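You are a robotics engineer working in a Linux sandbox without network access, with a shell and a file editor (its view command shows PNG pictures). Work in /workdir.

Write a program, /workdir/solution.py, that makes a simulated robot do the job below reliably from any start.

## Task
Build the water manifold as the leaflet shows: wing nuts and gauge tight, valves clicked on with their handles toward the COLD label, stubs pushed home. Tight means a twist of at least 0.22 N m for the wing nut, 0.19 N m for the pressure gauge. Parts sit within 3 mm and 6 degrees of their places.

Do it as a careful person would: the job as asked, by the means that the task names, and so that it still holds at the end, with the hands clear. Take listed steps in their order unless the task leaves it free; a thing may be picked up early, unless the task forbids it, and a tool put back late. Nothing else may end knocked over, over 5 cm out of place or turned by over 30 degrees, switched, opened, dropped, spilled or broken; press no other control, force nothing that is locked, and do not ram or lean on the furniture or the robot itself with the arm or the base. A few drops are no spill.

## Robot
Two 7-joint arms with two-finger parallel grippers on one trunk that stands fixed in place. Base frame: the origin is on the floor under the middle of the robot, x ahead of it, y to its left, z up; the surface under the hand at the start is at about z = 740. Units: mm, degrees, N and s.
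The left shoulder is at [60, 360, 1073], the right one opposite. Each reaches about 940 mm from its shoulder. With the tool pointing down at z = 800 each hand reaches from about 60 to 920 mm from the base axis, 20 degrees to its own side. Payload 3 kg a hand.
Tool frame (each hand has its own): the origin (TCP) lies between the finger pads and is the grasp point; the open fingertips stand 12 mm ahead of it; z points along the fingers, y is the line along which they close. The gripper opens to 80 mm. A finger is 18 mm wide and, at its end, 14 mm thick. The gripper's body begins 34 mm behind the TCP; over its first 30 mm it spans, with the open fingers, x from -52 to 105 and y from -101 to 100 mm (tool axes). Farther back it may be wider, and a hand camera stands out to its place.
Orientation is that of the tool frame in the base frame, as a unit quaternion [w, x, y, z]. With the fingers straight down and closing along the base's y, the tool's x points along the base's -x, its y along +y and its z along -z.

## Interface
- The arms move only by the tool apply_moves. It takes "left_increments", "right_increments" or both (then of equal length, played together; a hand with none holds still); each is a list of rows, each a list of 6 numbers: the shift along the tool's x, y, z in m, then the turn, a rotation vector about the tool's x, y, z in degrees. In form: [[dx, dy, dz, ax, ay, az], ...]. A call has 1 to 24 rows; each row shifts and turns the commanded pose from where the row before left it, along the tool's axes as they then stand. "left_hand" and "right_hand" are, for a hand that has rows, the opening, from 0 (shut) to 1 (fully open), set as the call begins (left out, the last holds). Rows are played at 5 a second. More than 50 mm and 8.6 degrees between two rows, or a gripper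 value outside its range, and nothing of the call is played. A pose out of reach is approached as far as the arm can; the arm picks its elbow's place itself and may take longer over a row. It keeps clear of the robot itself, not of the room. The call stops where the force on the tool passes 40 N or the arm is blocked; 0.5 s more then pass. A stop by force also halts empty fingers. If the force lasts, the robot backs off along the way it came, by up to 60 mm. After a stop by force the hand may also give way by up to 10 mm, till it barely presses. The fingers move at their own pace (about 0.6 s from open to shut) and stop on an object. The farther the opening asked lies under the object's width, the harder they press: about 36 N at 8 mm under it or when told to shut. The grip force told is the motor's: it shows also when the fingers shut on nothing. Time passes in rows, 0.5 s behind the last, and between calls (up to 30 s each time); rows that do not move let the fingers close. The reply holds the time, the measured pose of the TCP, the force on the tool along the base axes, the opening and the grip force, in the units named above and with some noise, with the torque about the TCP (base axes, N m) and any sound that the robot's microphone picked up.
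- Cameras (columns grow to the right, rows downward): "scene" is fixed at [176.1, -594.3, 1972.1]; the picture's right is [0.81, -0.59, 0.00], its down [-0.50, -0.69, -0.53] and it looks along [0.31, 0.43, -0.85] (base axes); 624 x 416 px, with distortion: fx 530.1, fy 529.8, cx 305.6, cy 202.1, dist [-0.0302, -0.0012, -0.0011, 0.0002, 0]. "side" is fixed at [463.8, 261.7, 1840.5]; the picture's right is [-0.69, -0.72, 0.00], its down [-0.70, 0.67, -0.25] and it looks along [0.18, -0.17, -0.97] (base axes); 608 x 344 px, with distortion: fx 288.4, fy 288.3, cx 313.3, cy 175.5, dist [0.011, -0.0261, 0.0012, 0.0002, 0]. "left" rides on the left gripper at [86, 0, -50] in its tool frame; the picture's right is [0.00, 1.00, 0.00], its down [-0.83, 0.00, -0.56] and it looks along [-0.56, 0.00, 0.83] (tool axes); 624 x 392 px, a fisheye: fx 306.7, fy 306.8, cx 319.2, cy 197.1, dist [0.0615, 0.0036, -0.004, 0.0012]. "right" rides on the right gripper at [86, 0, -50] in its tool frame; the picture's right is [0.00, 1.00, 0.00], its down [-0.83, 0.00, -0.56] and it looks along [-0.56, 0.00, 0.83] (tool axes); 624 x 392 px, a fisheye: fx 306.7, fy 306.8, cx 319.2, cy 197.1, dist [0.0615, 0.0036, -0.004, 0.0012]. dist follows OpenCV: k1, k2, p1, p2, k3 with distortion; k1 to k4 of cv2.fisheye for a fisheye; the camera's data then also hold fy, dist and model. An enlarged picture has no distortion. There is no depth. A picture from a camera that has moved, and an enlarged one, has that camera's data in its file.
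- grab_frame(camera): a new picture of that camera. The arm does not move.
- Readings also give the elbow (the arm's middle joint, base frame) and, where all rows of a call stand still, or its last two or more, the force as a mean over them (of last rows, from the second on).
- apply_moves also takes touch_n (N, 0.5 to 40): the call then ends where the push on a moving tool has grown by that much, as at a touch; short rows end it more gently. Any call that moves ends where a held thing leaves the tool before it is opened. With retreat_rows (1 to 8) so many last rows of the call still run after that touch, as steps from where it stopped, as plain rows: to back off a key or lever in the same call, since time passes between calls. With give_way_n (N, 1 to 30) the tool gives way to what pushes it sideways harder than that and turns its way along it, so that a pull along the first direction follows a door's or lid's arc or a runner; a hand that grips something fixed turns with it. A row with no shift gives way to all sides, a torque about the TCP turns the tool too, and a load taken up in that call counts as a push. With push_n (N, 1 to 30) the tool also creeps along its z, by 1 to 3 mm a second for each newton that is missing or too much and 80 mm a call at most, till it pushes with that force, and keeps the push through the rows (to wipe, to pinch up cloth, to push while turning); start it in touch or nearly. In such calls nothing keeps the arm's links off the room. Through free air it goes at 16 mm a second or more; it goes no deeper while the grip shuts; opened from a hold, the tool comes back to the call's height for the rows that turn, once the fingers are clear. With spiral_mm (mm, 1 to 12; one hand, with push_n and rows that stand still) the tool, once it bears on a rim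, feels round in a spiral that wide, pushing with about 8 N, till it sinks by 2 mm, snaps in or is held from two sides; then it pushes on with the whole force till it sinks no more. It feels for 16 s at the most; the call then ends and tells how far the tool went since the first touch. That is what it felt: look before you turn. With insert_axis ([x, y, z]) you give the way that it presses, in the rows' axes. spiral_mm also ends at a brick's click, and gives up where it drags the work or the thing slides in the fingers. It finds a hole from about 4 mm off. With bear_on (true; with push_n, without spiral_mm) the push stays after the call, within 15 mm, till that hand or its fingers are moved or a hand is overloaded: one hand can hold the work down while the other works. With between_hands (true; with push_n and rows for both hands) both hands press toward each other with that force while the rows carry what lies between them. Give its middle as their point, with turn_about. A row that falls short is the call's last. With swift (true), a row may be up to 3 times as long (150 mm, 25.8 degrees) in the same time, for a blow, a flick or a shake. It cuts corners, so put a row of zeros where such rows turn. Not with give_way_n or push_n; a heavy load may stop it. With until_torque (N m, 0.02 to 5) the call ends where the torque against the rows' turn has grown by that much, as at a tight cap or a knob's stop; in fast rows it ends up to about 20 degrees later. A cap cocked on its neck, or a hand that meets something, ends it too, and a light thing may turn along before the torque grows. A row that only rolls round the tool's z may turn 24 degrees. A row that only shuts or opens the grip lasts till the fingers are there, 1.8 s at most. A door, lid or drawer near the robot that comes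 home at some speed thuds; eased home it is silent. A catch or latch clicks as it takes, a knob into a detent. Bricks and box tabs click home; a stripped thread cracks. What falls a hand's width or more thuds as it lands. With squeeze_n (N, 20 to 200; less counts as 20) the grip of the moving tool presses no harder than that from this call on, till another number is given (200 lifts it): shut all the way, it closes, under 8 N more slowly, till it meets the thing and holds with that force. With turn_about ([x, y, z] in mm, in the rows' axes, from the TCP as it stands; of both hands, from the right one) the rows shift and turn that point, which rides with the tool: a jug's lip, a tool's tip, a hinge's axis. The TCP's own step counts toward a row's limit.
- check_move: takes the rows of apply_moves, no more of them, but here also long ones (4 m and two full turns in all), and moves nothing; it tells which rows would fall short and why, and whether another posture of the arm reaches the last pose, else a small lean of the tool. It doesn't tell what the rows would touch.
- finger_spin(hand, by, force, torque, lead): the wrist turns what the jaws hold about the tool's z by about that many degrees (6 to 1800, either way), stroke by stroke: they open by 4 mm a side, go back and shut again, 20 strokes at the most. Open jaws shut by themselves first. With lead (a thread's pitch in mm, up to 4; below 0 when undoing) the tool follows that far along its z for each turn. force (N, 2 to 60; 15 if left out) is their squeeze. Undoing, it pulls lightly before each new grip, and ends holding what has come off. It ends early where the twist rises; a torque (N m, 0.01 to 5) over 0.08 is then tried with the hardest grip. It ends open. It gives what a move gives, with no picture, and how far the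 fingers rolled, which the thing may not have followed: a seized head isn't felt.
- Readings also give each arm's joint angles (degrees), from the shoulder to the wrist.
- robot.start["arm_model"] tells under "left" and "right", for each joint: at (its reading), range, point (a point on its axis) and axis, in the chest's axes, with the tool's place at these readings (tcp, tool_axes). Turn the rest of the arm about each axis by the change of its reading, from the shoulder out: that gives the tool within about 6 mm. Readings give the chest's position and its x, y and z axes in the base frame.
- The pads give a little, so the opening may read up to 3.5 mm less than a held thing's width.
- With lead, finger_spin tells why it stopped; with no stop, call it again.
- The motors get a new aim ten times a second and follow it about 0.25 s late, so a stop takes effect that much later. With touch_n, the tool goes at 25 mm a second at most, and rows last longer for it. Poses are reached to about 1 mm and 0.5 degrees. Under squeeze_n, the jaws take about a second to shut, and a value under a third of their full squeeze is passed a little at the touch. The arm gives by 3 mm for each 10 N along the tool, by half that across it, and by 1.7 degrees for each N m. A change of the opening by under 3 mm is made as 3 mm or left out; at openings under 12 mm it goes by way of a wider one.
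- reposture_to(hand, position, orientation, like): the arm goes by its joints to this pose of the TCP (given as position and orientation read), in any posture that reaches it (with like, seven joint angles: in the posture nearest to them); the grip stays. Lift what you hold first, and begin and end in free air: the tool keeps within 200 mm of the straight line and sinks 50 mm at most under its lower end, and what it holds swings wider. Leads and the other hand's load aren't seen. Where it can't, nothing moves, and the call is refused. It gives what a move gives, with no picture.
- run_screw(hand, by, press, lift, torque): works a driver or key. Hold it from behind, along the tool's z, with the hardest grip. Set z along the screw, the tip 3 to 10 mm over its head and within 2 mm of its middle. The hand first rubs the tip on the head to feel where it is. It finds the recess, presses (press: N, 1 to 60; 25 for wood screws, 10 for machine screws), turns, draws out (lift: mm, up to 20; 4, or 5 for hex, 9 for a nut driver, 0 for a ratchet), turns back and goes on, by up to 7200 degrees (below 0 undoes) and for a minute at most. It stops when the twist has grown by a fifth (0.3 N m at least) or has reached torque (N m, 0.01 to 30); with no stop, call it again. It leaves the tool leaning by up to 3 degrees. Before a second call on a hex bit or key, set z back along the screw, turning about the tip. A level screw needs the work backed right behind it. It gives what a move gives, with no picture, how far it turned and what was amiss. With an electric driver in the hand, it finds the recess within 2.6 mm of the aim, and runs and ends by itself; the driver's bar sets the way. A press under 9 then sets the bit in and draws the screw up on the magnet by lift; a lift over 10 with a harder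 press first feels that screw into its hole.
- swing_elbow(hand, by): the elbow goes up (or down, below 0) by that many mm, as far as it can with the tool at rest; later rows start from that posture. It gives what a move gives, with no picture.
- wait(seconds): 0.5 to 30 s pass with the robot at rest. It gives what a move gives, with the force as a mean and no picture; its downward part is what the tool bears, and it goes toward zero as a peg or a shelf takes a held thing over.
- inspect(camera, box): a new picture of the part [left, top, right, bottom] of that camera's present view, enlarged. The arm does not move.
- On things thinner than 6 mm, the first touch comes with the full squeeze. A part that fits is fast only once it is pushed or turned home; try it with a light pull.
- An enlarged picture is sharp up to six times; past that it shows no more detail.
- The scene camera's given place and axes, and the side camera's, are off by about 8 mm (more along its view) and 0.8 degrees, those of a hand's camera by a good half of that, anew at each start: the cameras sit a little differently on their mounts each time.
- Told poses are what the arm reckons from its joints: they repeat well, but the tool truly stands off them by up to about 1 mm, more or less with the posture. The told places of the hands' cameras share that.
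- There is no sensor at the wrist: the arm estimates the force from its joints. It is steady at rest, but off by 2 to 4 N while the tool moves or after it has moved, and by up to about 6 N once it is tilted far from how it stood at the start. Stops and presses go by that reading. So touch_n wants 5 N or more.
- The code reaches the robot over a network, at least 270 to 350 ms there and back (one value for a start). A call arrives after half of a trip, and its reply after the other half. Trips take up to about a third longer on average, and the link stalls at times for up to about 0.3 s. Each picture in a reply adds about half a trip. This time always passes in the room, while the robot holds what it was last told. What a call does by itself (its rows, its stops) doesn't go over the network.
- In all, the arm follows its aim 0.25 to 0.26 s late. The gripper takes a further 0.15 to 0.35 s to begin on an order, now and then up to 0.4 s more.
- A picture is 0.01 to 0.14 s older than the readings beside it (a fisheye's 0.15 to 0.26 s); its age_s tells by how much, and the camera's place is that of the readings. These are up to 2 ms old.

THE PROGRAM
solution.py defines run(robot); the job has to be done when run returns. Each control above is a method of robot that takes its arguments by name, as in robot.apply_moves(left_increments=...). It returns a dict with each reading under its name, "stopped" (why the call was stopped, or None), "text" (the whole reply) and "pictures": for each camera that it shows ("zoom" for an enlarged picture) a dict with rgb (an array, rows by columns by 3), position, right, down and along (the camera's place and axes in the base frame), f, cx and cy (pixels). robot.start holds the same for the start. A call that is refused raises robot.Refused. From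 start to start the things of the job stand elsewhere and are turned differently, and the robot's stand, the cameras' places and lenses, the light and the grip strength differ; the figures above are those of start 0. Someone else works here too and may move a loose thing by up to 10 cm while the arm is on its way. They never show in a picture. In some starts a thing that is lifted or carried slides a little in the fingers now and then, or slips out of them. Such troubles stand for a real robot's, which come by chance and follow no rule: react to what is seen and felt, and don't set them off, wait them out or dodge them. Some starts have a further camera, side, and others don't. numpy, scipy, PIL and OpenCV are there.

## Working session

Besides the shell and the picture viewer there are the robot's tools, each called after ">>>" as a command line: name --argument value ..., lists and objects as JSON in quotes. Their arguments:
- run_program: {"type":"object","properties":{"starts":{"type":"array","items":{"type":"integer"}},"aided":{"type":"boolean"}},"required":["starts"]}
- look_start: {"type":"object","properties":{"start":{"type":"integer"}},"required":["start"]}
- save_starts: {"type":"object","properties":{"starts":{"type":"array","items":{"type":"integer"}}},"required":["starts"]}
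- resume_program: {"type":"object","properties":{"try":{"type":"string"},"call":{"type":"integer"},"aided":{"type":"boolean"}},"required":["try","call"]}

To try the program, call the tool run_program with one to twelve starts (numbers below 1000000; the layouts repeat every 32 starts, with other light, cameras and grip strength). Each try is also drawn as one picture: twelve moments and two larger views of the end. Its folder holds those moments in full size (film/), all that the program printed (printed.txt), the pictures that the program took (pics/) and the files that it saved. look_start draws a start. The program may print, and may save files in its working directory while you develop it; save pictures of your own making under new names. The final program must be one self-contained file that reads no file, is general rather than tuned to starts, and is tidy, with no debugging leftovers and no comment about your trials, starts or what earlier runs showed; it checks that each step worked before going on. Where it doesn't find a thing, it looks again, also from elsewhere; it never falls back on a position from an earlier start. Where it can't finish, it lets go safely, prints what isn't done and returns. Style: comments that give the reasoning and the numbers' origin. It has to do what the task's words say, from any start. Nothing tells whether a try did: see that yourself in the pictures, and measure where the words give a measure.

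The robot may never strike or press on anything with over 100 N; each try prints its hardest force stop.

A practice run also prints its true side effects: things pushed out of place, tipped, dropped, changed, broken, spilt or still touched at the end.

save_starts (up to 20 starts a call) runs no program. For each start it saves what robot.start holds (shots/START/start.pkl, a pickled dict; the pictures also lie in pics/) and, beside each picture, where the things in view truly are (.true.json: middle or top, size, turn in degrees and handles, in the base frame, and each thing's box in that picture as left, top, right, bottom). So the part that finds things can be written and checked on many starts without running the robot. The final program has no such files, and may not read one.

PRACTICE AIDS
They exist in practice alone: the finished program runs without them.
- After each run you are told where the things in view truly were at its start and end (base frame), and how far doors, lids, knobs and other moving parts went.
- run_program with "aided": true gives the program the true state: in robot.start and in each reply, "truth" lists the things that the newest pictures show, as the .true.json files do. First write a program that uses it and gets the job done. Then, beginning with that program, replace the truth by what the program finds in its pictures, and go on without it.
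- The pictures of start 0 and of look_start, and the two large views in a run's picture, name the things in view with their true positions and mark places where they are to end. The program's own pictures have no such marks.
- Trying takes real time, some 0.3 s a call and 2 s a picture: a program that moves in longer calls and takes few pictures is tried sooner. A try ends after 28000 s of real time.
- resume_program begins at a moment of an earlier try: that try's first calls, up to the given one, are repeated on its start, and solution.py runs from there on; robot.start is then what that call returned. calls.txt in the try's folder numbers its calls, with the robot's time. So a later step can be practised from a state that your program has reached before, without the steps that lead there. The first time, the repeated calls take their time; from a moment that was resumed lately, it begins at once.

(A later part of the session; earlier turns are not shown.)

```bash
cd /workdir; cat src/j_job.py
```

```text
# ---------------------------------------------------------------------------------------------
# The leaflet
# ---------------------------------------------------------------------------------------------

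class Thread:
    """pitch, and travel from the first turn to the seat, in mm; torque: what counts as tight.
    The fingers hold width mm at a height, asking for the opening grip, and go back at clear."""

    def __init__(self, pitch, travel, torque, height, width, grip, clear):
        self.pitch, self.travel, self.torque = pitch, travel, torque
        self.height, self.width, self.grip, self.clear = height, width, grip, clear


# The nut is held by its hub, with the wings between the pads, so that it cannot slip far. The gauge
# seats hard, so it is held lightly: the pads slip before its thread can suffer.
NUT_THREAD = Thread(pitch=1.25, travel=8.5, torque=0.22, height=16.5, width=17.8, grip=0, clear=56)
GAUGE_THREAD = Thread(pitch=1.4, travel=5.8, torque=0.19, height=43, width=50, grip=46.5, clear=60)


class Seat:
    """The place on the board for one thing, which sinks in by depth mm after it meets the rim.
    lean: how far the hand may lean there; turns: how the thing may be turned in it;
    on: the seat of the part that it sits on; push: whether it has to be pushed home."""

    def __init__(self, name, kind, at, depth, lean, turns=(0,), on=None, thread=None, push=False):
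        self.name, self.kind, self.place, self.depth, self.lean = name, kind, shift(*at), depth, lean
        self.turns, self.on, self.thread, self.push = turns, on, thread, push
        self.slip = 4 if push else 0
        self.thing, self.fast = None, not (thread or push)

    @property
    def done(self):
        return bool(self.thing and self.fast)

    def nearest(self, board, T):
        """The pose in this seat that is most like T."""
        spin = heading((inv(board.T @ self.place) @ T)[:3, 0])
        if self.turns is not ROUND:
            spin = min(self.turns, key=lambda allowed: abs(wrap(allowed - spin)))
        return board.T @ self.place @ turn('z', spin)

    def admits(self, board, T):
        """Whether a thing at T sits here, by the task's 3 mm and 6 degrees."""
        miss = offset(self.nearest(board, T), T)
        if self.thread:
            miss[2] -= np.clip(miss[2], -self.thread.travel, 0)
        return norm(miss[:3]) < 3 and np.degrees(norm(miss[3:])) < 6


def leaflet():
    """The steps in their order, each a list of seats."""
    lanes, names = {BLUE: -LANE, RED: LANE}, {BLUE: 'cold', RED: 'hot'}
    ends = {-STUD: 'closed', STUD: 'inlet'}
    port_top = CRADLE_FLOOR + PORT_TOP
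    manifolds = {colour: Seat(f'{names[colour]} manifold', MANIFOLD[colour], (0, y, CRADLE_FLOOR), 12, 35)
                 for colour, y in lanes.items()}
    straps = [Seat(f'strap at the {end} end', STRAP, (x, 0, STUD_TOP - 30), 19, 35, (0, 180))
              for x, end in ends.items()]
    nuts = [Seat(f'wing nut at the {end} end', NUT, (x, 0, STUD_TOP - 5.5), 5.5, 46, ROUND, thread=NUT_THREAD)
            for x, end in ends.items()]
    gauge = Seat('gauge', GAUGE, (GAUGE_PORT, -LANE, port_top - 7.7), 7.7, 46, ROUND, manifolds[BLUE], GAUGE_THREAD)
    valves, stubs = [], []
    for colour, y in lanes.items():
        for number, x in enumerate(PORTS[colour], 1):
            valves.append(Seat(f'{names[colour]} valve {number}', VALVE[colour], (x, y, port_top - 14), 14, 20,
                               on=manifolds[colour], push=True))
            stubs.append(Seat(f'{names[colour]} stub {number}', STUB[colour], (x, y, port_top + 22), 20, 50,
                              ROUND, on=valves[-1], push=True))
    return [list(manifolds.values()), straps, nuts, [gauge], valves, stubs]


# ---------------------------------------------------------------------------------------------
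# The work
# ---------------------------------------------------------------------------------------------

# Places on its own half of the bench that a hand's camera looks at, and the hand's yaw and tilt.
SURVEY = [(500, 480, 0, 30), (640, 330, 70, 8), (780, 170, 0, 14), (520, 130, -80, 14), (740, 450, -170, 16)]

# Like LOOSE and FLAT: for a thing in the fingers, in its seat, and just seen.
HELD = np.array([3, 3, 3, 0.1, 0.1, 0.1])
SEATED = np.array([0.7, 0.7, 3, 0.03, 0.03, 0.15])
STILL = np.array([1, 1, 0.4, 0.004, 0.004, 0.01])


class Setback(Exception):
    """Something went otherwise than planned."""


class Job:
    SETBACKS = 6        # in one step, before it is given up

    def __init__(self, robot):
        self.arms = [Arm(robot, 'left'), Arm(robot, 'right')]
        self.scene, self.steps, self.surveys = Scene(), leaflet(), 0

    def run(self):
        try:
            for seats in self.steps:
                self.do(seats)
        except Setback:
            print('Not done:', ', '.join(seat.name for seats in self.steps for seat in seats if not seat.done))
        for arm in self.arms:
            with contextlib.suppress(Setback):
                self.free_hand(arm)
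                self.travel(arm, arm.park)

    def do(self, seats):
        """One step of the leaflet. After a setback the hands are freed and all is looked at again."""
        for setbacks in range(self.SETBACKS + 1):
            try:
                if setbacks or not self.surveys:
                    for arm in self.arms:
                        self.free_hand(arm)
                    self.survey()
                # A part may be set down twice on its way, and then has to be made fast.
                for _ in range(4 * len(seats) + 1):
                    if not self.advance(seats):
                        return
                raise Setback('the step does not come to an end')
            except Setback as setback:
                print('Setback:', setback)
        raise Setback('too many setbacks')

    def advance(self, seats):
        """Does the next thing that the seats need; False if they need nothing more."""
        if not self.scene.of(BOARD):
            raise Setback('the board is not found')
        for seat, thing in itertools.product(seats, self.scene.loose()):
            if not seat.thing and thing.kind is seat.kind and seat.admits(self.scene.board, thing.T):
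                self.note_seated(seat, thing)
        for seat in seats:
            if seat.thing and not seat.fast:
                self.tighten(seat) if seat.thread else self.press(seat)
                return True
        empty = [seat for seat in seats if not seat.thing]
        if empty:
            move = self.pick(*self.choose(empty))
            self.insert(move) if move.seat else self.set_down(move)
        return bool(empty)

    def choose(self, seats):
        """A planner and its move for one of the seats, setting the part down as seldom as can be."""
        planners = [Planner(self.scene, self.arms, thing, seat)
                    for seat in seats for thing in self.scene.loose() if thing.kind is seat.kind]
        for stops, planner in itertools.product(range(3), planners):
            move = planner.plan(stops)
            if move:
                return planner, move
        raise Setback(f'{"no way to bring" if planners else "no part found for"} the {seats[0].name}')

    # Looking

    def survey(self):
        """Looks the bench over with both hands, each time from other places, and once more if a
        part is missing."""
        for _ in range(2):
            dx, dy, share = [(0, 0, 1), (-20, -60, 0.75), (20, 50, 0.55)][self.surveys % 3]
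            views = []
            for arm in self.arms:
                own = []
                for x, y, yaw, tilt in SURVEY:
                    side = arm.chain.side
                    camera = (shift(x + dx, (y + dy) * side, TABLE) @ turn('z', share * yaw * side)
                              @ turn('y', tilt) @ DOWN @ pose(CAMERA[:3, :3]) @ shift(z=-435))
                    self.travel(arm, camera @ inv(CAMERA), opening=80)
                    own.append(arm.picture())
                if not self.surveys:
                    sight_fingers(own)
                views += own
            self.scene.update(views) if self.surveys else self.scene.begin(views)
            self.surveys += 1
            if not any(kind.pinches or kind is BOARD for kind in self.scene.missing()):
                return

    def see_board(self, view, give):
        if not self.scene.follow_board([view], give):
            raise Setback('the board is not where it was')

    def see_load(self, arm, view):
        """Measures how the thing sits in the fingers. It can slide there, and turn about the line
        along which they close."""
        thing, others = arm.load, self.scene.without(arm.load)
        score, found = refined(thing.copy(view.tool @ inv(arm.hold), HELD), [view], others, (6, 3))
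        if score < GOOD:
            starts = [view.tool @ turn('y', swing) @ inv(arm.hold) for swing in (0, 20, -20)]
            score, found = best_of([(score + 0.05, found)] + [
                refined(thing.copy(T, LOOSE), [view], others, (10, 5)) for T in starts])
        if score < POOR:
            raise Setback(f'the {thing.kind.name} is not seen in the fingers')
        thing.put(found.T)
        arm.hold = inv(thing.T) @ view.tool

    def see_seated(self, arm, seat, thing):
        """Checks that the thing sits in its seat; if not, it counts as loose."""
        board = self.scene.board
        if seat.thing:
            board.riders.remove(thing)
            seat.thing = None
        within = inv(board.T) @ thing.T
        view = arm.picture(thing.middle, thing.shape.radius + 45)
        self.see_board(view, FLAT)
        score, found = refined(thing.copy(board.T @ within, SEATED), [view], self.scene.without(thing), (5, 2))
        thing.put(found.T)
        if score < POOR or not seat.admits(board, thing.T):
            raise Setback(f'the {seat.name} does not sit right')
        self.note_seated(seat, thing)

    def note_seated(self, seat, thing):
        T = seat.nearest(self.scene.board, thing.T)
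        if seat.thread:
            T = shift(z=np.clip(thing.T[2, 3] - T[2, 3], -seat.thread.travel, 0)) @ T
        seat.thing, thing.T = thing, T
        self.scene.board.riders.append(thing)

    # Moving

    def travel(self, arm, goal, **options):
        """Takes the tool straight up, and across to a safe height above goal. The other arm makes way."""
        for other in self.arms:
            if other is not arm and goal is not arm.park and norm((other.aim - other.park)[:2, 3]) > 20:
                self.travel(other, other.park)
        outline = np.vstack([BODY, finger_points(40)]
                            + ([apply(inv(arm.hold), arm.load.shape.skin[:200])] if arm.load else []))
        poses = arm.line(arm.aim, goal)
        points = apply(poses, outline)
        # The hand also stays over any small part that someone may have put in its way.
        floor = np.maximum(Relief(self.scene.without(arm.load)).height(points, 30) + 25, TABLE + 75)
        heights = poses[:, 2, 3] + np.maximum((floor - points[..., 2]).max(1), 0)
        poses[:, 2, 3] = np.minimum(np.maximum.accumulate(heights), np.maximum.accumulate(heights[::-1])[::-1])
        rise = [poses[0]] * 2 if poses[0, 2, 3] > arm.aim[2, 3] + 3 else []
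        if not arm.move(*rise, *poses[1:], poses[-1], **options):
            raise Setback(f'the {arm.name} hand was stopped on its way')

    def pick(self, planner, move):
        """Takes hold of the thing. The plan is made anew from a close picture."""
        thing = move.thing
        for _ in range(3):
            arm, planned = move.arm, thing.T @ move.hold
            self.travel(arm, planned, opening=80)
            view = arm.picture(thing.middle, thing.shape.radius + 30)
            score, found = settle(thing, [thing.T], [view], self.scene.without(thing))
            if score < POOR:
                raise Setback(f'the {thing.kind.name} is not where it was')
            thing.put(found.T)
            move = next(filter(None, map(planner.plan, range(3))), None)
            if not move:
                raise Setback(f'no way to take the {thing.kind.name}')
            change = offset(planned, thing.T @ move.hold)
            if move.arm is arm and norm(change[:2]) < 15 and np.degrees(norm(change[3:])) < 25:
                break
        else:
            self.travel(move.arm, thing.T @ move.hold, opening=80)
        arm, goal = move.arm, thing.T @ move.hold
        if not arm.descend(goal, 5, opening=move.width + PLAY) and arm.T[2, 3] > goal[2, 3] + 3:
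            raise Setback(f'the fingers met something at the {thing.kind.name}')
        self.grip(arm, move.width, thing)
        arm.load, arm.hold = thing, inv(thing.T) @ arm.aim
        return move

    def grip(self, arm, width, thing, opening=0):
        arm.rest(opening=opening)
        if arm.opening > width + 2:
            arm.rest(2)
        # The pads give, so the opening reads up to 3.5 mm under the width.
        if not width - 4.5 < arm.opening < width + 2:
            raise Setback(f'the fingers did not get the {thing.kind.name}')

    def let_go(self, arm, opening=None):
        opening = min(opening or arm.opening + PLAY, 80)
        arm.rest(opening=opening)
        if arm.opening < opening - 3:
            arm.rest(3)
        arm.load = None

    def set_down(self, move):
        arm, thing = move.arm, move.thing
        self.travel(arm, move.end @ arm.hold)
        self.see_load(arm, arm.picture(apply(arm.T @ inv(arm.hold), thing.shape.middle), thing.shape.radius + 25))
        arm.descend(shift(z=-2) @ move.end @ arm.hold, 8)
        thing.put(arm.T @ inv(arm.hold))
        if thing.T[2, 3] > move.end[2, 3] + 6:
            raise Setback(f'the {thing.kind.name} met something on its way down')
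        self.let_go(arm)
        thing.put(shift(z=move.end[2, 3] - thing.T[2, 3]) @ thing.T)
        self.travel(arm, arm.aim)

    def free_hand(self, arm):
        """Leaves the hand empty and clear; what it still holds is set down on the bench."""
        thing = arm.load
        if thing:
            arm.rest(3)
        if thing and arm.opening > 3:
            self.travel(arm, arm.aim)
            thing.put(arm.aim @ inv(arm.hold))
            end = Planner(self.scene, [arm], thing).aside(arm.hold, arm.opening)
            if end is not None:
                self.travel(arm, end @ arm.hold)
            # It is not known how the thing hangs, so the hand feels for the bench.
            low = thing.kind.grounded(arm.aim @ inv(arm.hold), TABLE - 15)
            arm.descend(low @ arm.hold, 45)
            thing.put(arm.T @ inv(arm.hold))
        if arm.opening < 75:
            self.let_go(arm)
        self.travel(arm, arm.aim)

    # Fitting

    def line_up(self, arm, seat, wide):
        """The tool's pose that seats its load, from one picture of both, so that the errors of
        the camera and of the arm cancel."""
        thing, board = arm.load, self.scene.board
        thing.put(arm.T @ inv(arm.hold))
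        mouth = apply(board.T @ seat.place, [0, 0, seat.depth])
        view = arm.picture() if wide else arm.picture((mouth + thing.middle) / 2, thing.shape.radius + 30)
        self.see_load(arm, view)
        self.see_board(view, FLAT if wide else STILL)
        goal = seat.nearest(board, thing.T)
        if seat.on and not wide:
            # The part below has some play of its own.
            base, mouth = seat.on.thing, apply(goal, [0, 0, seat.depth])
            found = refined(base.copy(base.T, STILL), [view], self.scene.without(base), (2,))[1]
            goal = shift(*(apply(found.T @ inv(base.T), mouth) - mouth)[:2]) @ goal
        return goal @ arm.hold

    def insert(self, move):
        arm, seat, thing = move.arm, move.seat, move.thing
        self.travel(arm, shift(z=seat.depth) @ move.end @ arm.hold)
        for _ in range(3):
            goal = self.line_up(arm, seat, wide=True)
            if norm((goal - arm.aim)[:2, 3]) < 12 and angle(goal[:3, 2], arm.aim[:3, 2]) < 10:
                break
            self.travel(arm, shift(z=seat.depth) @ goal)
        # A push fit may hold the part up soon after it has entered; all others go right down.
        entered = seat.depth - 4 if seat.push else 2.8
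        arm.clicked = False
        for attempt in range(3):
            if not arm.descend(shift(z=seat.depth + 7) @ goal, 0):
                raise Setback(f'the {thing.kind.name} met something over its seat')
            goal = self.line_up(arm, seat, wide=False)
            arm.descend(shift(z=-3) @ goal, seat.depth + 7)
            if attempt and arm.T[2, 3] - goal[2, 3] > entered:
                arm.rest(push_n=12, spiral_mm=4, insert_axis=(-arm.aim[2, :3]).tolist())
            if arm.opening < 3:
                raise Setback(f'the {thing.kind.name} slipped out of the fingers')
            if arm.T[2, 3] - goal[2, 3] < entered:
                break
            arm.move(shift(z=seat.depth + 7 + goal[2, 3] - arm.aim[2, 3]) @ arm.aim, stride=10)
        else:
            raise Setback(f'the {seat.name} does not go in')
        if seat.push:
            self.push(arm, seat, 24)
        self.let_go(arm)
        thing.put(goal @ inv(arm.hold))
        self.travel(arm, arm.aim)
        self.see_seated(arm, seat, thing)

    def push(self, arm, seat, most):
        """Pushes down in two stages, till the part clicks. Arm and pads give about 0.7 mm a newton."""
        for force in (most / 2, most):
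            if not arm.clicked:
                arm.move(shift(z=-0.8 * force) @ arm.aim, stride=2, touch_n=force)
        seat.fast = arm.clicked

    def over_seat(self, seat, height, sweep, opening):
        """The arm, and the roll, with which an upright hand best sweeps these angles over a seat."""
        relief, options = Relief(self.scene.without(seat.thing)), []
        point = seat.thing.T[:3, 3] + height * UP
        for arm, joint in itertools.product(self.arms, (0, 15, -15, 30, -30)):
            roll = arm.chain.middle_roll(point) + joint
            tools = shift(*point) @ turn('z', roll + np.array(sweep)) @ DOWN
            costs = arm.chain.strain(tools, relief) + crowding(tools, np.full(len(tools), opening - PLAY), relief)
            options.append((costs.max() + arm.way(arm.aim, tools[0]) + abs(joint) / 30, arm, roll))
        cost, arm, roll = min(options, key=lambda option: option[0])
        if np.isinf(cost):
            raise Setback(f'no room for a hand over the {seat.name}')
        return arm, roll

    def press(self, seat):
        """Presses a part home from above with the shut fingertips, which cannot slip as a grip does."""
        thing = seat.thing
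        height = thing.shape.corners[:, 2].max() + 12
        arm, roll = self.over_seat(seat, height, [0], PLAY)
        above = lambda: shift(*thing.T[:3, 3] + height * UP) @ turn('z', roll) @ DOWN
        self.travel(arm, above(), opening=0)
        self.see_seated(arm, seat, thing)
        arm.clicked = False
        arm.descend(shift(z=-3) @ above(), 10)
        self.push(arm, seat, 30)
        self.travel(arm, arm.aim)
        self.see_seated(arm, seat, thing)
        # It has now had the hardest push that such a fit needs, and it is seen to be down.
        seat.fast = True

    def tighten(self, seat):
        """Screws the part down by half turns, clockwise from above."""
        thing, thread = seat.thing, seat.thread
        arm, middle = self.over_seat(seat, thread.height, range(-105, 106, 15), thread.clear)
        tool = lambda roll: shift(*thing.T[:3, 3] + thread.height * UP) @ turn('z', roll) @ DOWN
        # The farthest back that the hand can begin, in line with the wings.
        first = lambda: middle + 115 - (middle + 115 - heading(thing.T[:3, 0])) % (360 / len(thing.kind.twins))
        self.travel(arm, tool(first()), opening=thread.clear)
        self.see_seated(arm, seat, thing)
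        roll, floor = first(), (self.scene.board.T @ seat.place)[2, 3] - thread.travel
        self.travel(arm, tool(roll))
        if not arm.descend(tool(roll), 5):
            raise Setback(f'the fingers met something at the {seat.name}')
        for stroke in range(int(2 * thread.travel / thread.pitch) + 8):
            self.grip(arm, thread.width, thing, thread.grip)
            unloaded, held = arm.twist, None
            # The first strokes bear down a little so that the thread takes; the last ones go slowly.
            degrees = roll - (middle - 90)
            sink = thread.pitch * degrees / 360 + (stroke < 2)
            stride = 22.5 if thing.T[2, 3] - floor > 2 else 12
            if not arm.play(rolls(degrees, stride, sink), until_torque=0.37):
                # The stop lets the twist go again, and may be a false one. So it is built up anew.
                for _ in range(12):
                    if arm.twist - unloaded < 0.5:
                        arm.play(rolls(3))
                held = arm.twist
            self.let_go(arm, thread.clear)
            turned = 120 + wrap(roll - roll_of(arm.T) - 120)
            roll -= turned
            thing.put(shift(z=max(-thread.pitch * turned / 360, floor - thing.T[2, 3])) @ thing.T @ turn('z', -turned))
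            # The torque reading wanders as the arm moves, but its fall at letting go is good to 0.03 N m.
            if held is not None and held - arm.twist > thread.torque + 0.1:
                seat.fast = True
                break
            back = 180 * (roll < middle - 70)
            if not arm.play(arm.rows([tool(roll)]) + rolls(-back)):
                raise Setback(f'the fingers met something at the {seat.name}')
            roll += back
        self.travel(arm, arm.aim)
        self.see_seated(arm, seat, thing)
        if not seat.fast or thing.T[2, 3] - floor > 3:
            seat.fast = False
            raise Setback(f'the {seat.name} does not draw tight')


def run(robot):
    Job(robot).run()
```

```bash
cd /workdir; cat src/d_vision.py
```

```text
# ---------------------------------------------------------------------------------------------
# Seeing: a coarse search by colour, then a fit of the shape's edges to the pictures
# ---------------------------------------------------------------------------------------------

# The hand camera's nominal place in the tool frame.
CAMERA = pose(np.transpose([[0, 1, 0], [-0.827, 0, -0.5622], [-0.5622, 0, 0.827]]), [86.3, 0, -51])


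def tints(rgb):
    """Red over green, green over blue and brightness, as logarithms: light only adds to them."""
    logs = np.log(cv2.GaussianBlur(rgb.astype(np.float32), (0, 0), 0.8) + 8)
    return logs[..., 0] - logs[..., 1], logs[..., 1] - logs[..., 2], logs.mean(2)


def sample(image, uv):
    uv = uv.astype(np.float32)
    return cv2.remap(image, uv[..., 0], uv[..., 1], cv2.INTER_LINEAR)


class View:
    """One enlarged picture of a hand camera; these have no distortion."""

    def __init__(self, picture, arm):
        self.arm = arm
        self.told = pose(np.transpose([picture['right'], picture['down'], picture['along']]),
                         picture['position'])
        self.f, self.centre = picture['f'], np.array([picture['cx'], picture['cy']])
        self.slack = np.zeros(3)        # how far the arm truly stood off its told pose
        self.rgb = picture['rgb']
        smooth = cv2.GaussianBlur(self.rgb.astype(np.float32), (0, 0), 0.9)
        self.slopes = [cv2.Sobel(smooth, -1, *d) / 8 for d in ((1, 0), (0, 1))]
        self.opening = arm.opening
        self.cover_fingers()
        self.maps = self._classify()

    def cover_fingers(self):
        self.free = np.zeros(self.rgb.shape[:2], np.float32)
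        self.free[3:-3, 3:-3] = 1
        for corners in finger_corners(self.opening):
            self.paint(self.free, apply(self.tool, corners), 0, int(1.5 + self.f / 60))

    @property
    def camera(self):
        return shift(*self.slack) @ self.told @ self.arm.mount

    @property
    def tool(self):
        return shift(*self.slack) @ self.told @ inv(CAMERA)

    def _classify(self):
        """How much each pixel looks like each colour. The bench's wood is the reference, which
        takes out the camera's cast and exposure; the ramps lie midway between the colours."""
        red, yellow, light = tints(self.rgb)
        if self.arm.wood is None:
            self.arm.wood = np.median(red[self.free > 0]), np.median(yellow[self.free > 0])
        red, yellow = red - self.arm.wood[0], yellow - self.arm.wood[1]
        woody = (np.abs(red) < 0.07) & (np.abs(yellow) < 0.12) & (light > 4.2)
        light = light - (np.median(light[woody]) if woody.sum() > 2000 else 5.05)
        maps = np.zeros((8,) + light.shape, np.float32)
        maps[RED] = ramp(red, 0.3, 0.55)
        maps[BLUE] = ramp(-yellow, 0.33, 0.5) * ramp(-red, 0.1, 0.25)
        maps[BRASS] = ramp(yellow + 0.55 * np.maximum(light, -1.1), 0.15, 0.4) * (1 - maps[RED])
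        plain = 1 - maps[[RED, BLUE, BRASS]].max(0)
        maps[BLACK] = ramp(-light - 0.7 * np.maximum(yellow, -0.2), 0.55, 0.85) * plain
        maps[BLACK] *= 1 - ramp(yellow + 0.5 * light, -0.35, -0.15)
        # Wood grows more colourful in the shade, so there a smaller lack of colour means grey.
        maps[GREY] = ramp(-red - yellow - 0.22 * np.clip(light, -0.8, 0), 0.1, 0.2) * plain * (1 - maps[BLACK])
        maps[WOOD] = plain * (1 - maps[BLACK]) * (1 - maps[GREY])
        # Wood on wood shows only by a seam of shadow.
        steep = np.hypot(*[np.abs(s).mean(2) for s in self.slopes])
        pure = cv2.erode(plain * (1 - maps[GREY]), np.ones((5, 5)))
        maps[SEAM] = cv2.GaussianBlur(cv2.dilate(ramp(steep, 3, 10) * pure, np.ones((3, 3))), (0, 0), 1)
        return maps

    def project(self, points):
        local = apply(inv(self.camera), points)
        depth = np.maximum(local[..., 2], 1)
        return self.f * local[..., :2] / depth[..., None] + self.centre, depth

    def paint(self, image, corners, value, grow=0):
        uv = np.clip(self.project(corners)[0], -9000, 9000).round().astype(np.int32)
        rim = cv2.convexHull(uv)
        cv2.fillConvexPoly(image, rim, value)
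        if grow:
            cv2.polylines(image, [rim], True, value, 2 * grow + 1)

    def shows(self, point, radius=0):
        uv, depth = self.project(point)
        margin = radius * self.f / depth
        return depth > 30 and (uv > -margin).all() and (uv < self.rgb.shape[1::-1] + margin).all()


def sight_fingers(views):
    """A first measure of where a camera sits, good to 1 mm: the two black patches that stay put
    in like views from several places are the open fingertips."""
    view = views[0]
    dark = np.uint8(np.median([v.maps[BLACK] for v in views], 0) > 0.5)
    dark = cv2.morphologyEx(dark, cv2.MORPH_OPEN, np.ones((9, 9)))
    _, _, sizes, middles = cv2.connectedComponentsWithStats(dark)
    middles = middles[1 + np.argsort(-sizes[1:, cv2.CC_STAT_AREA])[:2]]
    rays = np.c_[(middles[np.argsort(middles[:, 0])] - view.centre) / view.f, np.ones(len(middles))]
    tips = apply(inv(CAMERA), [[-1.6, -46, 2.3], [-1.6, 46, 2.3]])
    if len(rays) == 2:
        place = tips.mean(0) - rays.mean(0) * norm(tips[1] - tips[0]) / norm(rays[1] - rays[0])
        if norm(place) < 25:
            view.arm.mount = shift(*place)
    for view in views:
        view.cover_fingers()


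def in_sight(points, thing, view, others):
    """Which points of a thing are in the picture, hidden by no finger, no other thing and not by itself."""
    eye = view.camera[:3, 3]
    spread = lambda t: np.degrees(np.arcsin(min(1, t.shape.radius / norm(t.middle - eye))))
    seen = sample(view.free, view.project(points)[0][None])[0] > 0.99
    for other in dict.fromkeys([thing, *others]):
        if angle(other.middle - eye, thing.middle - eye) < spread(other) + spread(thing):
            into, swell = inv(other.T), -0.2 if other is thing else 0.3
            seen[seen] = ~other.shape.hides(apply(into, points[seen]), apply(into, eye), swell)
    return seen


class EdgeSearch:
    """The edges of the picture that lie across a thing's outline, within reach mm of it.
    J tells how the outline moves in the picture as the thing shifts, and turns about the pivot."""

    def __init__(self, thing, view, others, reach, pivot):
        shape, camera = thing.shape, view.camera
        seen, rim = shape.outline(apply(inv(thing.T), camera[:3, 3]))
        points = apply(thing.T, shape.edge[seen])
        uv, depth = view.project(points)
        keep = in_sight(points, thing, view, others) if len(seen) else np.zeros(0, bool)
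        self.count = keep.sum()
        if not self.count:
            return
        seen, rim, points, uv, depth = seen[keep], rim[keep], points[keep], uv[keep], depth[keep]
        R = thing.T[:3, :3]
        along = view.project(points + shape.tangent[seen] @ R.T)[0] - uv
        across = unit(along)[:, ::-1] * [1, -1]
        outward = view.project(points + (shape.side_a + shape.side_b)[seen] @ R.T)[0] - uv
        across *= np.where((outward * across).sum(1) < 0, -1, 1)[:, None]
        self.scale = view.f / np.median(depth)
        # Each sample counts by the length of edge that it stands for.
        self.weight = np.minimum(norm(along) * shape.length[seen] / 4, 1.5)
        self.points = points
        # The shift of an edge in the picture for a shift of its point in the room.
        self.rate = np.c_[across * view.f, -((uv - view.centre) * across).sum(1)] / depth[:, None]
        self.rate = self.rate @ camera[:3, :3].T

        self.span = int(max(reach * self.scale, 3)) + 2
        steps = np.arange(-self.span, self.span + 1)
        line = uv[:, None] + steps[:, None] * across[:, None]
        gx, gy = (sample(s, line) for s in view.slopes)
        nx, ny = across.T[:, :, None, None]
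        steep = norm(gx * nx + gy * ny)
        left, mid, right = steep[:, :-2], steep[:, 1:-1], steep[:, 2:]
        strength = np.maximum(mid - norm(gx * ny - gy * nx)[:, 1:-1] - 1, 0)
        strength *= (mid >= left) & (mid > right) & (sample(view.free, line)[:, 1:-1] > 0.99)
        where = steps[1:-1] + 0.5 * (left - right) / np.minimum(left - 2 * mid + right, -1e-6)
        merit = strength / (strength + 4)
        # On a rim the true edge has the piece's own colour inside and another outside.
        # A search that reaches far would meet too many other edges, so it takes only these.
        colours, doubt = shape.edge_colour[seen], 0.45 * (reach < 9)
        belief = np.full_like(merit, float(reach < 9))
        for colour in set(colours[rim]) - {WOOD, UNSURE}:
            rows = rim & (colours == colour)
            out = 2 * across[rows, None]
            inner, outer = (sample(view.maps[colour], line[rows, 1:-1] + s) for s in (-out, out))
            belief[rows] = doubt + (1 - doubt) * ramp(inner - outer, 0, 0.5)
        merit *= belief
        best = np.argsort(-merit, 1)[:, :5]
        self.where, self.merit, strength = (np.take_along_axis(a, best, 1) for a in (where, merit, strength))
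        self.strong = strength / (strength + 1.5)
        self.J = np.c_[self.rate, np.cross(points - pivot, self.rate)]

    def match(self, moved, width):
        """For each sample, once moved by so many pixels: its edge, and how much to trust it."""
        trust = self.merit / (1 + ((self.where - moved[..., None]) / width) ** 2) ** 2
        best = trust.argmax(-1)
        return self.where[np.arange(self.count), best], trust.max(-1) * self.weight

    def support(self):
        """How much of the outline lies on an edge, and how much outline there is."""
        near = np.exp(-(self.where / (0.9 + 0.25 * self.scale)) ** 2)
        return ((self.strong * near).max(1) * self.weight).sum(), self.weight.sum()


def searches_for(thing, views, others, reach):
    parts = [thing, *thing.riders]
    found = [(view, EdgeSearch(part, view, [*parts, *others], reach, thing.middle))
             for part in parts for view in views if view.shows(part.middle, part.shape.radius)]
    return [(view, s) for view, s in found if s.count]


def snap(thing, views, others, reach):
    """Moves the thing to the best of many short fits. One alone may catch on a parallel edge."""
    searches = [s for _, s in searches_for(thing, views, others, reach)]
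    # The starts are spread so that the outline moves by about half the reach in each of them.
    motion = np.vstack([s.J / s.scale for s in searches] + [np.zeros((1, 6))])
    narrowness = np.diag(thing.give ** -2) + motion.T @ motion / len(motion) / (reach / 3) ** 2
    steps = np.random.default_rng(0).normal(size=(40, 6)) @ np.linalg.inv(np.linalg.cholesky(narrowness))
    steps *= np.linspace(0, 1.2, 40)[:, None]
    for narrowing in (0.3, 0.3, 0.2, 0.2, 0.12, 0.12, 0.06):
        H, g = np.tile(np.diag(thing.give ** -2), (len(steps), 1, 1)), np.zeros_like(steps)
        score = -((steps / thing.give) ** 2).sum(1) / 2
        for s in searches:
            width = max(narrowing * reach * s.scale, 1.5)
            target, trust = s.match(steps @ s.J.T, width)
            weighted = s.J.T * trust[:, None] / max(1.5, width / 2) ** 2
            H += weighted @ s.J
            g += (weighted @ target[..., None])[..., 0]
            score += trust.sum(1)
        steps = np.linalg.solve(H, g[..., None])[..., 0]
    thing.budge(steps[score.argmax()])


def fit(things, views, others=(), reaches=(2, 1), slack=0.5, calibrate=False):
    """Moves the things till their outlines lie on the edges in all views (Gauss-Newton).

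    A thing's give says how far it may leave its pose. Each view may be off by slack mm, the arm's
    own error; with calibrate, the cameras' mounts are found as well."""
    arms = list(dict.fromkeys(view.arm for view in views)) if calibrate else []
    slacks, mounts = 6 * len(things), 6 * len(things) + 3 * len(views)
    prior = np.concatenate([thing.give for thing in things] + [np.full(3 * len(views), slack)]
                           + [[1, 1, 1, 0.01, 0.01, 0.01]] * len(arms)) ** -2.0
    drift = np.zeros(len(prior))
    drift[slacks:mounts] = np.ravel([view.slack for view in views])
    for reach in reaches:
        terms = []
        for i, thing in enumerate(things):
            for view, s in searches_for(thing, views, [*things, *others], reach):
                index = [6 * i + np.arange(6), slacks + 3 * views.index(view) + np.arange(3)]
                J = [s.J, -s.rate]
                if calibrate:
                    index.append(mounts + 6 * arms.index(view.arm) + np.arange(6))
                    lever = np.cross(s.points - view.camera[:3, 3], s.rate)
                    J += [-s.rate @ view.told[:3, :3], -lever @ view.told[:3, :3]]
                terms.append((s, np.concatenate(index), np.hstack(J)))
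        step = np.zeros(len(prior))
        for narrowing in (0.6, 0.6, 0.45, 0.45, 0.3, 0.3):
            H, g = np.diag(prior), -prior * drift
            for s, index, J in terms:
                width = max(narrowing * reach * s.scale, 1.3)
                target, trust = s.match(J @ step[index], width)
                # Neighbouring samples share their errors, so each counts as 1.5 px uncertain.
                weighted = J.T * trust / max(1.5, width / 2) ** 2
                H[np.ix_(index, index)] += weighted @ J
                g[index] += weighted @ target
            step = np.linalg.solve(H, g)
        drift += step
        for i, thing in enumerate(things):
            thing.budge(step[6 * i:6 * i + 6])
        for j, view in enumerate(views):
            view.slack = view.slack + step[slacks + 3 * j:slacks + 3 * j + 3]
        for k, arm in enumerate(arms):
            arm.mount = nudge(arm.mount, step[mounts + 6 * k:mounts + 6 * k + 6])


def edge_score(thing, views, others=()):
    """The share of the thing's visible outline that lies on edges in the pictures."""
    hit, length = sum((s.support() for _, s in searches_for(thing, views, others, 0.5)), np.array([0, 10]))
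    return hit / length
```

```bash
cd /workdir; cat src/f_search.py; cat src/z_dev.py
```

```text
# ---------------------------------------------------------------------------------------------
# Finding things whose place is not known
# ---------------------------------------------------------------------------------------------

CELL, LAYER, LAYERS = 5, 8, 13
# The quality of a fit: a true one mostly lies above GOOD, and seldom below FAIR; a false one below POOR.
GOOD, FAIR, POOR = 0.42, 0.3, 0.19
# The same for the edges alone, where a picture shows too little of a thing to judge its colours.
SHARP, BLUNT = 0.5, 0.35


class Evidence:
    """A grid over the bench that holds, for each colour, the share of views that see it there.
    On a real surface all views agree. What the known things account for is left out."""

    x, y = np.arange(250, 1200, CELL), np.arange(-750, 750, CELL)

    def __init__(self, views, known):
        self.share = np.zeros((SEAM + 1, LAYERS, len(self.x), len(self.y)), np.float32)
        weights = np.full(self.share.shape[1:], 0.02, np.float32)
        for view in views:
            maps = view.maps[:SEAM + 1].copy()
            for thing in known:
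                if view.shows(thing.middle, thing.shape.radius):
                    for corners, colour in thing.shape.pieces:
                        # Something may lie on a thing, but the leaflet is printed in all colours.
                        for c in range(SEAM + 1) if thing.kind is LEAFLET else {colour, WOOD, SEAM} - {UNSURE}:
                            view.paint(maps[c], apply(thing.T, corners), int(c == WOOD), 3)
            blur = CELL / 3 * view.f / (view.camera[2, 3] - TABLE)
            maps = [cv2.GaussianBlur(m, (0, 0), blur) for m in maps]
            for k in range(LAYERS):
                points = np.stack(np.broadcast_arrays(self.x[:, None], self.y, TABLE + LAYER * k), -1)
                uv, _ = view.project(points)
                weight = sample(view.free, uv) * unit(view.camera[:3, 3] - points)[..., 2] ** 2
                weights[k] += weight
                for c, m in enumerate(maps):
                    self.share[c, k] += weight * sample(m, uv)
        self.share /= weights

    def sweep(self, kind, bench):
        """For each place on the bench where the colours bear a kind of thing out, the likeliest
        place first, a few clearly different poses."""
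        pad = int(kind.shape.radius / CELL) + 6
        share = np.pad(self.share * bench(self.x[:, None], self.y), ((0, 0), (0, 0), (pad, pad), (pad, pad)))
        nx, ny = self.share.shape[2:]

        def agreement(T, colour, points):
            total = np.zeros((nx, ny), np.float32)
            for i, j, k in (apply(T, points) / [CELL, CELL, LAYER]).round().astype(int) + [pad, pad, 0]:
                total += share[colour, min(k, LAYERS - 1), i:i + nx, j:j + ny]
            return total / len(points)

        step = min(15, np.degrees(1.6 * CELL / kind.shape.radius))
        poses, scores = [], []
        for rest in kind.rests + kind.leans:
            groups, ring = probes(kind.shape, rest)
            yaws = np.arange(0, 360 / len(kind.twins) if abs(rest[2, 2]) > 0.99 else 360, step)
            # The leaflet stands facing its reader.
            for lift, yaw in itertools.product(kind.lifts, range(-30, 31, 2) if kind is LEAFLET else yaws):
                T = shift(z=lift) @ turn('z', yaw)
                poses.append(T @ rest)
                inside = np.prod([agreement(T, *group) for group in groups], 0) ** (1 / len(groups))
                around = 1 - agreement(T, SEAM, ring) if groups[0][0] == SEAM else agreement(T, WOOD, ring)
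                scores.append(inside * around)
        scores, poses = np.array(scores), np.array(poses)
        best = scores.max(0)
        peaks = np.argwhere((best == cv2.dilate(best, np.ones((7, 7)))) & (best > 0.1))
        for i, j in sorted(peaks, key=lambda peak: -best[tuple(peak)]):
            rows, columns = slice(max(i - 2, 0), i + 3), slice(max(j - 2, 0), j + 3)
            near = scores[:, rows, columns]
            a, b = np.unravel_index(near.reshape(len(near), -1).argmax(1), near.shape[1:])
            starts = shift(self.x[rows][a], self.y[columns][b], TABLE) @ poses
            yield distinct(kind, starts, near.max((1, 2)))

    def bench(self):
        """A test of whether places lie on the bench: the least rectangle round the largest
        stretch of wood. The floor beyond it is grey, like the straps and nuts."""
        wood = cv2.morphologyEx(np.uint8(self.share[WOOD, 0] > 0.7), cv2.MORPH_OPEN, np.ones((9, 9)))
        _, labels, sizes, _ = cv2.connectedComponentsWithStats(wood)
        i, j = np.nonzero(labels == 1 + sizes[1:, cv2.CC_STAT_AREA].argmax())
        middle, size, slant = cv2.minAreaRect(np.float32(np.c_[self.x[i], self.y[j]]))
        into = inv(shift(*middle) @ turn('z', slant))

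        def on_bench(x, y, margin=0):
            points = apply(into, np.stack(np.broadcast_arrays(x, y, 0), -1))
            return (np.abs(points[..., :2]) < np.array(size) / 2 - margin).all(-1)
        return on_bench


def probes(shape, rest):
    """For each colour, points at which a resting shape shows it from above; and a ring round the
    shape that must be clear. A thing of bare wood shows only by its edges."""
    sky = rest[2, :3] * 1e4
    points = apply(rest, shape.skin - 1.5 * shape.normal)
    seen = (shape.normal @ rest[2, :3] > -0.1) & ~shape.hides(shape.skin + 0.5 * shape.normal, sky)
    seen &= points[:, 2] < LAYER * LAYERS
    colours = [c for c in range(BRASS, SEAM) if (seen & (shape.colour == c)).sum() > 8]
    groups = [(c, points[seen & (shape.colour == c)][:60 // len(colours)]) for c in colours]
    if not groups:
        edge = shape.edge[shape.outline(sky)[0]]
        edge = apply(rest, edge[~shape.hides(edge, sky)])
        groups = [(SEAM, edge[::1 + len(edge) // 100])]
    rim = apply(rest, shape.corners)[:, None, :2] + lathe((7 if colours else 15, 0), sides=8)[:, :2]
    hull = ConvexHull(rim.reshape(-1, 2))
    rim = hull.points[np.r_[hull.vertices, hull.vertices[0]]]
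    along = np.r_[0, np.cumsum(norm(np.diff(rim, axis=0)))]
    ring = np.transpose([np.interp(np.arange(30) / 30 * along[-1], along, c) for c in rim.T])
    inner = np.vstack([points for _, points in groups])
    gap, nearest = cKDTree(inner[:, :2]).query(ring)
    return groups, np.c_[ring, inner[nearest, 2]][gap < 45]


def distinct(kind, poses, scores):
    """The best few poses; each that is taken counts against those that lie as it does."""
    marks = apply(poses[:, None] @ kind.twins, kind.shape.skin[:30])
    kept, worth = [], scores.copy()
    while len(kept) < 4 and worth.max() > 0.5 * scores.max():
        k = worth.argmax()
        kept.append(poses[k])
        worth[norm(poses[:, 2, :3] - poses[k, 2, :3]) < 0.1] *= 0.75
        worth[norm(marks - marks[k, 0]).max(2).min(1) < 12] = 0
    return kept


def likeness(thing, views, others=()):
    """The share of the thing's visible skin that has the right colour in the pictures."""
    shape, shares = thing.shape, []
    for colour in set(shape.colour) - {UNSURE}:
        chosen = np.flatnonzero(shape.colour == colour)[:120]
        points, right, total = apply(thing.T, shape.skin[chosen]), 0, 0
        for view in views:
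            if view.shows(thing.middle, shape.radius):
                eye, uv = view.camera[:3, 3], view.project(points)[0][None]
                weight = (unit(eye - points) * (shape.normal[chosen] @ thing.T[:3, :3].T)).sum(1)
                weight = np.maximum(weight, 0) * in_sight(points, thing, view, [*thing.riders, *others])
                right, total = right + weight @ sample(view.maps[colour], uv)[0], total + weight.sum()
        # A pose gains nothing by hiding a colour that the pictures do not show.
        shares.append((right + 0.4) / (total + 2))
    return np.prod(shares) ** (1 / len(shares))


def quality(thing, views, others):
    return edge_score(thing, views, others) * likeness(thing, views, others) ** 0.5


def levelled(thing):
    """The pose of the plain rest that the thing is closest to, if it is close to any."""
    kind = thing.kind
    ups = np.array([(thing.T @ twin)[:3, :3] @ rest[2, :3] for rest in kind.rests for twin in kind.twins])
    up = ups[ups[:, 2].argmax()]
    level = Thing(kind, thing.T)
    level.budge(np.r_[0, 0, 0, unit(np.cross(up, UP)) * np.radians(angle(up, UP))])
    T = min((kind.grounded(level.T, TABLE + lift) for lift in kind.lifts),
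            key=lambda T: abs(T[2, 3] - level.T[2, 3]))
    if angle(up, UP) < (12 if kind.round else 40) and abs(T[2, 3] - level.T[2, 3]) < 8:
        return T


def gap_to(thing, others, inset=0):
    """How far points on or under the thing's skin are from the nearest of the others."""
    points = apply(thing.T, (thing.shape.skin - inset * thing.shape.normal)[:300])
    return np.min([np.full(len(points), 50)] + [
        other.shape.distance(apply(inv(other.T), points)) for other in others
        if norm(other.middle - thing.middle) < other.shape.radius + thing.shape.radius + 10], 0)


def refined(thing, views, others, reaches):
    for reach in reaches:
        snap(thing, views, others, reach)
    fit([thing], views, others, (1.5,), slack=0.001)
    return quality(thing, views, others), thing


def best_of(fits):
    return max(fits, key=lambda found: found[0])


def settle(like, starts, views, others):
    """The quality of the best fit from these starting poses, and a copy of the thing at that fit."""
    give = LOOSE if like.kind.pinches else FLAT
    fits = []
    for T in starts:
        fits.append(refined(like.copy(T, give), views, others, (10, 5)))
        if fits[-1][0] > GOOD:
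            break
    score, thing = best_of(fits)
    if score < POOR or give is FLAT:
        return score, thing
    score, thing = best_of([(score, thing)] + [refined(like.copy(thing.T @ double, give), views, others, (6, 3))
                                               for double in like.kind.doubles])
    # Height and lean are what pictures from above tell worst, so a plain rest is preferred,
    # the more so with nothing near to lean on.
    if levelled(thing) is not None:
        flat = refined(like.copy(levelled(thing), FLAT), views, others, (6, 3))
        if flat[0] > score - (0.04 if gap_to(thing, others).min() < 4 else 0.15):
            return flat
    return score, thing


def candidates(kind, count, places, views, known):
    """Fits of a kind of thing at the places of a sweep, till count of them are good."""
    found = []
    for starts in itertools.islice(places, count + 3):
        others = known + [thing for score, thing in found if score > GOOD]
        found.append(settle(Thing(kind, starts[0]), starts, views, others))
        if sum(score > GOOD for score, _ in found) == count:
            break
    return found


def shifted(thing, views):
    """Poses within 110 mm at which the colours best bear out a thing and its riders."""
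    parts, marks = [thing, *thing.riders], []
    for part in parts:
        points = apply(part.T, part.shape.skin + part.shape.normal)
        bare = (part.shape.normal @ part.T[2, :3] > 0.5) & np.isin(part.shape.colour, [RED, BLUE, BLACK, GREY])
        for other in parts:
            bare[bare] = ~other.shape.hides(apply(inv(other.T), points[bare]), other.T[2, :3] * 1e4)
        marks.append(np.c_[points, part.shape.colour][bare][:40])
    marks = np.vstack(marks)
    x, y, yaw = np.reshape(np.meshgrid(range(-110, 111, 7), range(-110, 111, 7), range(-40, 41, 4)), (3, -1))
    moves = shift(x, y) @ shift(*thing.middle) @ turn('z', yaw) @ shift(*-thing.middle)
    scores = np.zeros(len(moves))
    for colour in set(marks[:, 3]):
        points = apply(moves, marks[marks[:, 3] == colour, :3][::3])
        scores += sum(sample(view.maps[int(colour)], view.project(points)[0]).mean(1) for view in views) ** 0.5
    return distinct(thing.kind, moves @ thing.T, scores)


def rack_under(stubs):
    """The rack is as good as invisible, but the stubs stand along its middle from end to end."""
    a, b = max(itertools.combinations([stub.middle for stub in stubs], 2), key=lambda ends: norm(ends[0] - ends[1]))
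    return Thing(RACK, shift(*(a + b)[:2] / 2, TABLE) @ turn('z', heading(a - b)), FLAT)


class Scene:
    """All that is known to be on the bench."""

    # Large and colourful things come first: once known, they no longer pass for the plainer ones.
    ORDER = [[BOARD, *MANIFOLD.values(), LEAFLET], [PEG_BOARD, STAND, *STUB.values()],
             [*VALVE.values(), STRAP, GAUGE], [NUT]]

    def __init__(self):
        self.things, self.bench = [], None

    def begin(self, views):
        """From the first views, by which the cameras' mounts are measured too."""
        evidence = Evidence(views, [])
        self.bench = evidence.bench()
        marks = [Thing(kind, starts[0], FLAT) for kind in (BOARD, *MANIFOLD.values())
                 for starts in itertools.islice(evidence.sweep(kind, self.bench), 1)]
        fit(marks, views, reaches=(12, 9, 5, 3), calibrate=True)
        self.search(views)
        rough = self.of(LEAFLET, RACK)
        fit(self.without(*rough), views, rough, (3, 2, 1), calibrate=True)

    def update(self, views):
        """Forgets what is no longer where it was, and looks for it anew."""
        if self.of(BOARD):
            self.follow_board(views)
        for thing in self.loose() + self.of(PEG_BOARD, STAND):
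            score, found = settle(thing, [thing.T], views, self.without(thing))
            thing.put(found.T)
            if score < GOOD:
                self.things.remove(thing)
        self.search(views)

    def follow_board(self, views, give=FLAT):
        """Fits the board and all that is on it to the views; False if it is not seen."""
        board = self.board
        others = self.without(board, *board.riders)
        level = shift(*board.T[:2, 3], TABLE) @ turn('z', heading(board.T[:3, 0]))
        found = refined(board.copy(level, give), views, others, (6, 3) if give is FLAT else (3,))[1]
        if edge_score(found, views, others) < SHARP and give is FLAT:
            found = best_of([refined(board.copy(T, FLAT), views, others, (10, 5))
                             for T in [found.T, *shifted(board, views)]])[1]
        if edge_score(found, views, others) < BLUNT:
            return False
        board.put(found.T)
        return True

    @property
    def board(self):
        return self.of(BOARD)[0]

    def loose(self):
        fitted = [rider for thing in self.things for rider in thing.riders]
        return [thing for thing in self.without(*fitted) if thing.kind.pinches]

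    def of(self, *kinds):
        return [thing for thing in self.things if thing.kind in kinds]

    def without(self, *things):
        return [thing for thing in self.things if thing not in things]

    def missing(self):
        return [kind for kinds in self.ORDER for kind in kinds if len(self.of(kind)) < kind.count]

    def search(self, views):
        """Looks for whatever is missing."""
        for kinds in self.ORDER:
            kinds = [kind for kind in kinds if kind in self.missing()]
            evidence = Evidence(views, self.things) if kinds else None
            found = [found for kind in kinds for found in candidates(
                kind, kind.count - len(self.of(kind)), evidence.sweep(kind, self.bench), views, self.things)]
            for score, thing in sorted(found, key=lambda found: -found[0]):
                # The leaflet's print spoils its score, but nothing else is like it.
                believed = score > POOR or thing.kind is LEAFLET
                apart = (gap_to(thing, self.without(*self.of(RACK)), 2) < 0).mean() < 0.2
                if believed and apart and thing.kind in self.missing():
                    self.things.append(thing)
        racked = [stub for stub in self.of(*STUB.values()) if 45 < stub.middle[2] - TABLE < 62]
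        if len(racked) == 5:
            self.things = self.without(*self.of(RACK)) + [rack_under(racked)]


# ---- development logging (not part of the final program) ----
import pickle,re,time,traceback,os
np.set_printoptions(precision=1,suppress=True,linewidth=200)
CAP_SETBACKS,CAP_T,RESUME=3,2200,None
KINDS={k.name:k for k in [BOARD,LEAFLET,RACK,STRAP,NUT,GAUGE,PEG_BOARD,STAND,*MANIFOLD.values(),*VALVE.values(),*STUB.values()]}
def six(A,B): return offset(A,B)*[1,1,1,57.3,57.3,57.3]
class Abort(Exception): pass
class Proxy:
    def __init__(s,r):
        s.r,s.start,s.Refused,s.n,s.t,s.rec,s.f=r,r.start,r.Refused,0,r.start['t'],[],open('log.txt','w');s.job=None;s.cpu=time.process_time()
    def log(s,*a): print(*a,file=s.f,flush=True)
    def __getattr__(s,name):
        def call(**k):
            cpu=time.process_time()-s.cpu;s.n+=1
            if s.t>CAP_T: raise Abort('time')
            r=getattr(s.r,name)(**k);s.t=r.get('t',s.t)
            if name=='inspect':
                s.log('#%d cpu %.1f pic %s %s'%(s.n,cpu,k['camera'],k['box']));s.rec.append((s.n,name,k,dump(s.job)))
            else:
                h=k.get('hand') or ('left' if 'left_increments' in k else 'right');rows=np.array(k.get(h+'_increments',[[0]*6]))
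                odd=[p[:260] for p in r['text'].split('\n') if not re.match(r'(left|right)_|chest|t:|stops so far',p)]
                s.log(('#%d cpu %.1f t %.1f '+name*(name!='apply_moves')+'%s n%d d%.0f a%.0f')%(s.n,cpu,s.t,h[0],len(rows),1000*norm(rows[:,:3]).sum(),norm(rows[:,3:]).sum()),
                      {a.replace(h+'_',''):np.round(b,2).tolist() for a,b in k.items() if 'incr' not in a and a!='hand'} or '','p',np.array(r[h+'_position']),'F',np.array(r[h+'_wrist_force']),'Mz %.2f o %.1f'%(r[h+'_ft_torque'][2],r[h+'_opening']),
                      'q',np.round(r[h+'_joint angles']).astype(int).tolist(),*odd)
                s.rec.append((s.n,name,k,{a:b for a,b in r.items() if a!='pictures'}))
            s.cpu=time.process_time();return r
        return call
def dump(J):
    th=J.scene.things;ix=lambda t:th.index(t) if t in th else None
    return dict(things=[(t.kind.name,t.T,t.give) for t in th],seats=[(ix(x.thing),x.fast) for x in sum(J.steps,[])],surveys=J.surveys,
                arms=[(a.mount,a.wood,a.aim,ix(a.load),a.hold,a.opening) for a in J.arms],bench=J.scene.bench and [c.cell_contents for c in J.scene.bench.__closure__ or []])
def restore(J,d):
    th=J.scene.things=[Thing(KINDS[n],T,g) for n,T,g in d['things']];J.surveys=d['surveys']
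    for x,(i,fast) in zip(sum(J.steps,[]),d['seats']):
        x.fast=fast
        if i is not None: x.thing=th[i];J.scene.board.riders.append(th[i])
    for a,(a.mount,a.wood,a.aim,i,a.hold,a.opening) in zip(J.arms,d['arms']): a.load=None if i is None else th[i]
    if d['bench']:
        into,size=d['bench']
        J.scene.bench=lambda x,y,margin=0:(np.abs(apply(into,np.stack(np.broadcast_arrays(x,y,0),-1))[...,:2])<np.array(size)/2-margin).all(-1)
def run(robot):
    global refined
    if 'arm_model' not in robot.start or not robot.start.get('pictures',{}).get('left'):
        st=pickle.load(open(f'/workdir/runs/{RESUME[0]}/start.pkl','rb'));robot.start={**st,**robot.start,'pictures':st['pictures']}
    pickle.dump(robot.start,open('start.pkl','wb'))
    R=Proxy(robot);J=R.job=Job(R);states={};quiet=[0];count=[0];brief=[]
    if RESUME and R.t>0: restore(J,pickle.load(open(f'/workdir/runs/{RESUME[0]}/rec.pkl','rb'))[1][RESUME[1]]);R.n=RESUME[1]
    plain=refined
    def refined(thing,views,others,reaches):
        T=thing.T;r=plain(thing,views,others,reaches)
        if not quiet[0]: R.log('      fit %s %s q %.2f e %.2f'%(thing.kind.name,reaches,r[0],edge_score(thing,views,others) if thing.kind is BOARD else 0),six(T@shift(*thing.shape.middle),thing.T@shift(*thing.shape.middle)))
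        return r
    def name(a):
        if isinstance(a,Move): return '%s %s at %s lean %.0f/%.0f to %s %s cost %.1f'%(a.arm.name,a.thing.kind.name,a.thing.middle,lean_of(a.thing.T@a.hold),lean_of(a.end@a.hold),a.end[:3,3],a.seat.name if a.seat else 'bench',a.cost)
        return getattr(a,'name','')
    def trace(m):
        f=getattr(J,m)
        def g(*a,**k):
            if m=='advance': states[R.n]=dump(J)
            R.log('==',m,'@%d t %.0f'%(R.n,R.t),*[name(x) for x in a]);quiet[0]+=m=='survey'
            if m in('insert','set_down','shove','tighten','press','survey'): brief.append('%s@%.0f'%(m[:3],R.t))
            try: return f(*a,**k)
            except Setback as e:
                if not hasattr(e,'seen'):
                    e.seen=1;count[0]+=1;R.log('!! SETBACK',e);print('at call %d t %.0f'%(R.n,R.t),end=' ')
                    if count[0]>CAP_SETBACKS: raise Abort(str(e))
                raise
            finally:
                quiet[0]-=m=='survey'
                if m=='survey':
                    for t in J.scene.things: R.log('   ',t.kind.name,t.middle,'tilt %.0f'%angle(t.T[:3,2],UP))
                    R.log('    missing',[k.name for k in J.scene.missing()],'mounts',[six(np.eye(4),x.mount) for x in J.arms])
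        setattr(J,m,g)
    for m in('advance','survey','pick','set_down','shove','insert','press','push','tighten','free_hand','see_seated','see_load','line_up'):
        if hasattr(J,m): trace(m)
    try: experiment(J,R) if 'experiment' in globals() else J.run()
    except Abort as e: print('ABORT',e)
    except Exception: traceback.print_exc(file=R.f);print(traceback.format_exc()[-600:])
    pickle.dump((R.rec,states),open('rec.pkl','wb'))
    print('end t %.0f calls %d setbacks %d done %d/17'%(R.t,R.n,count[0],sum(x.done for x in sum(J.steps,[]))))
```

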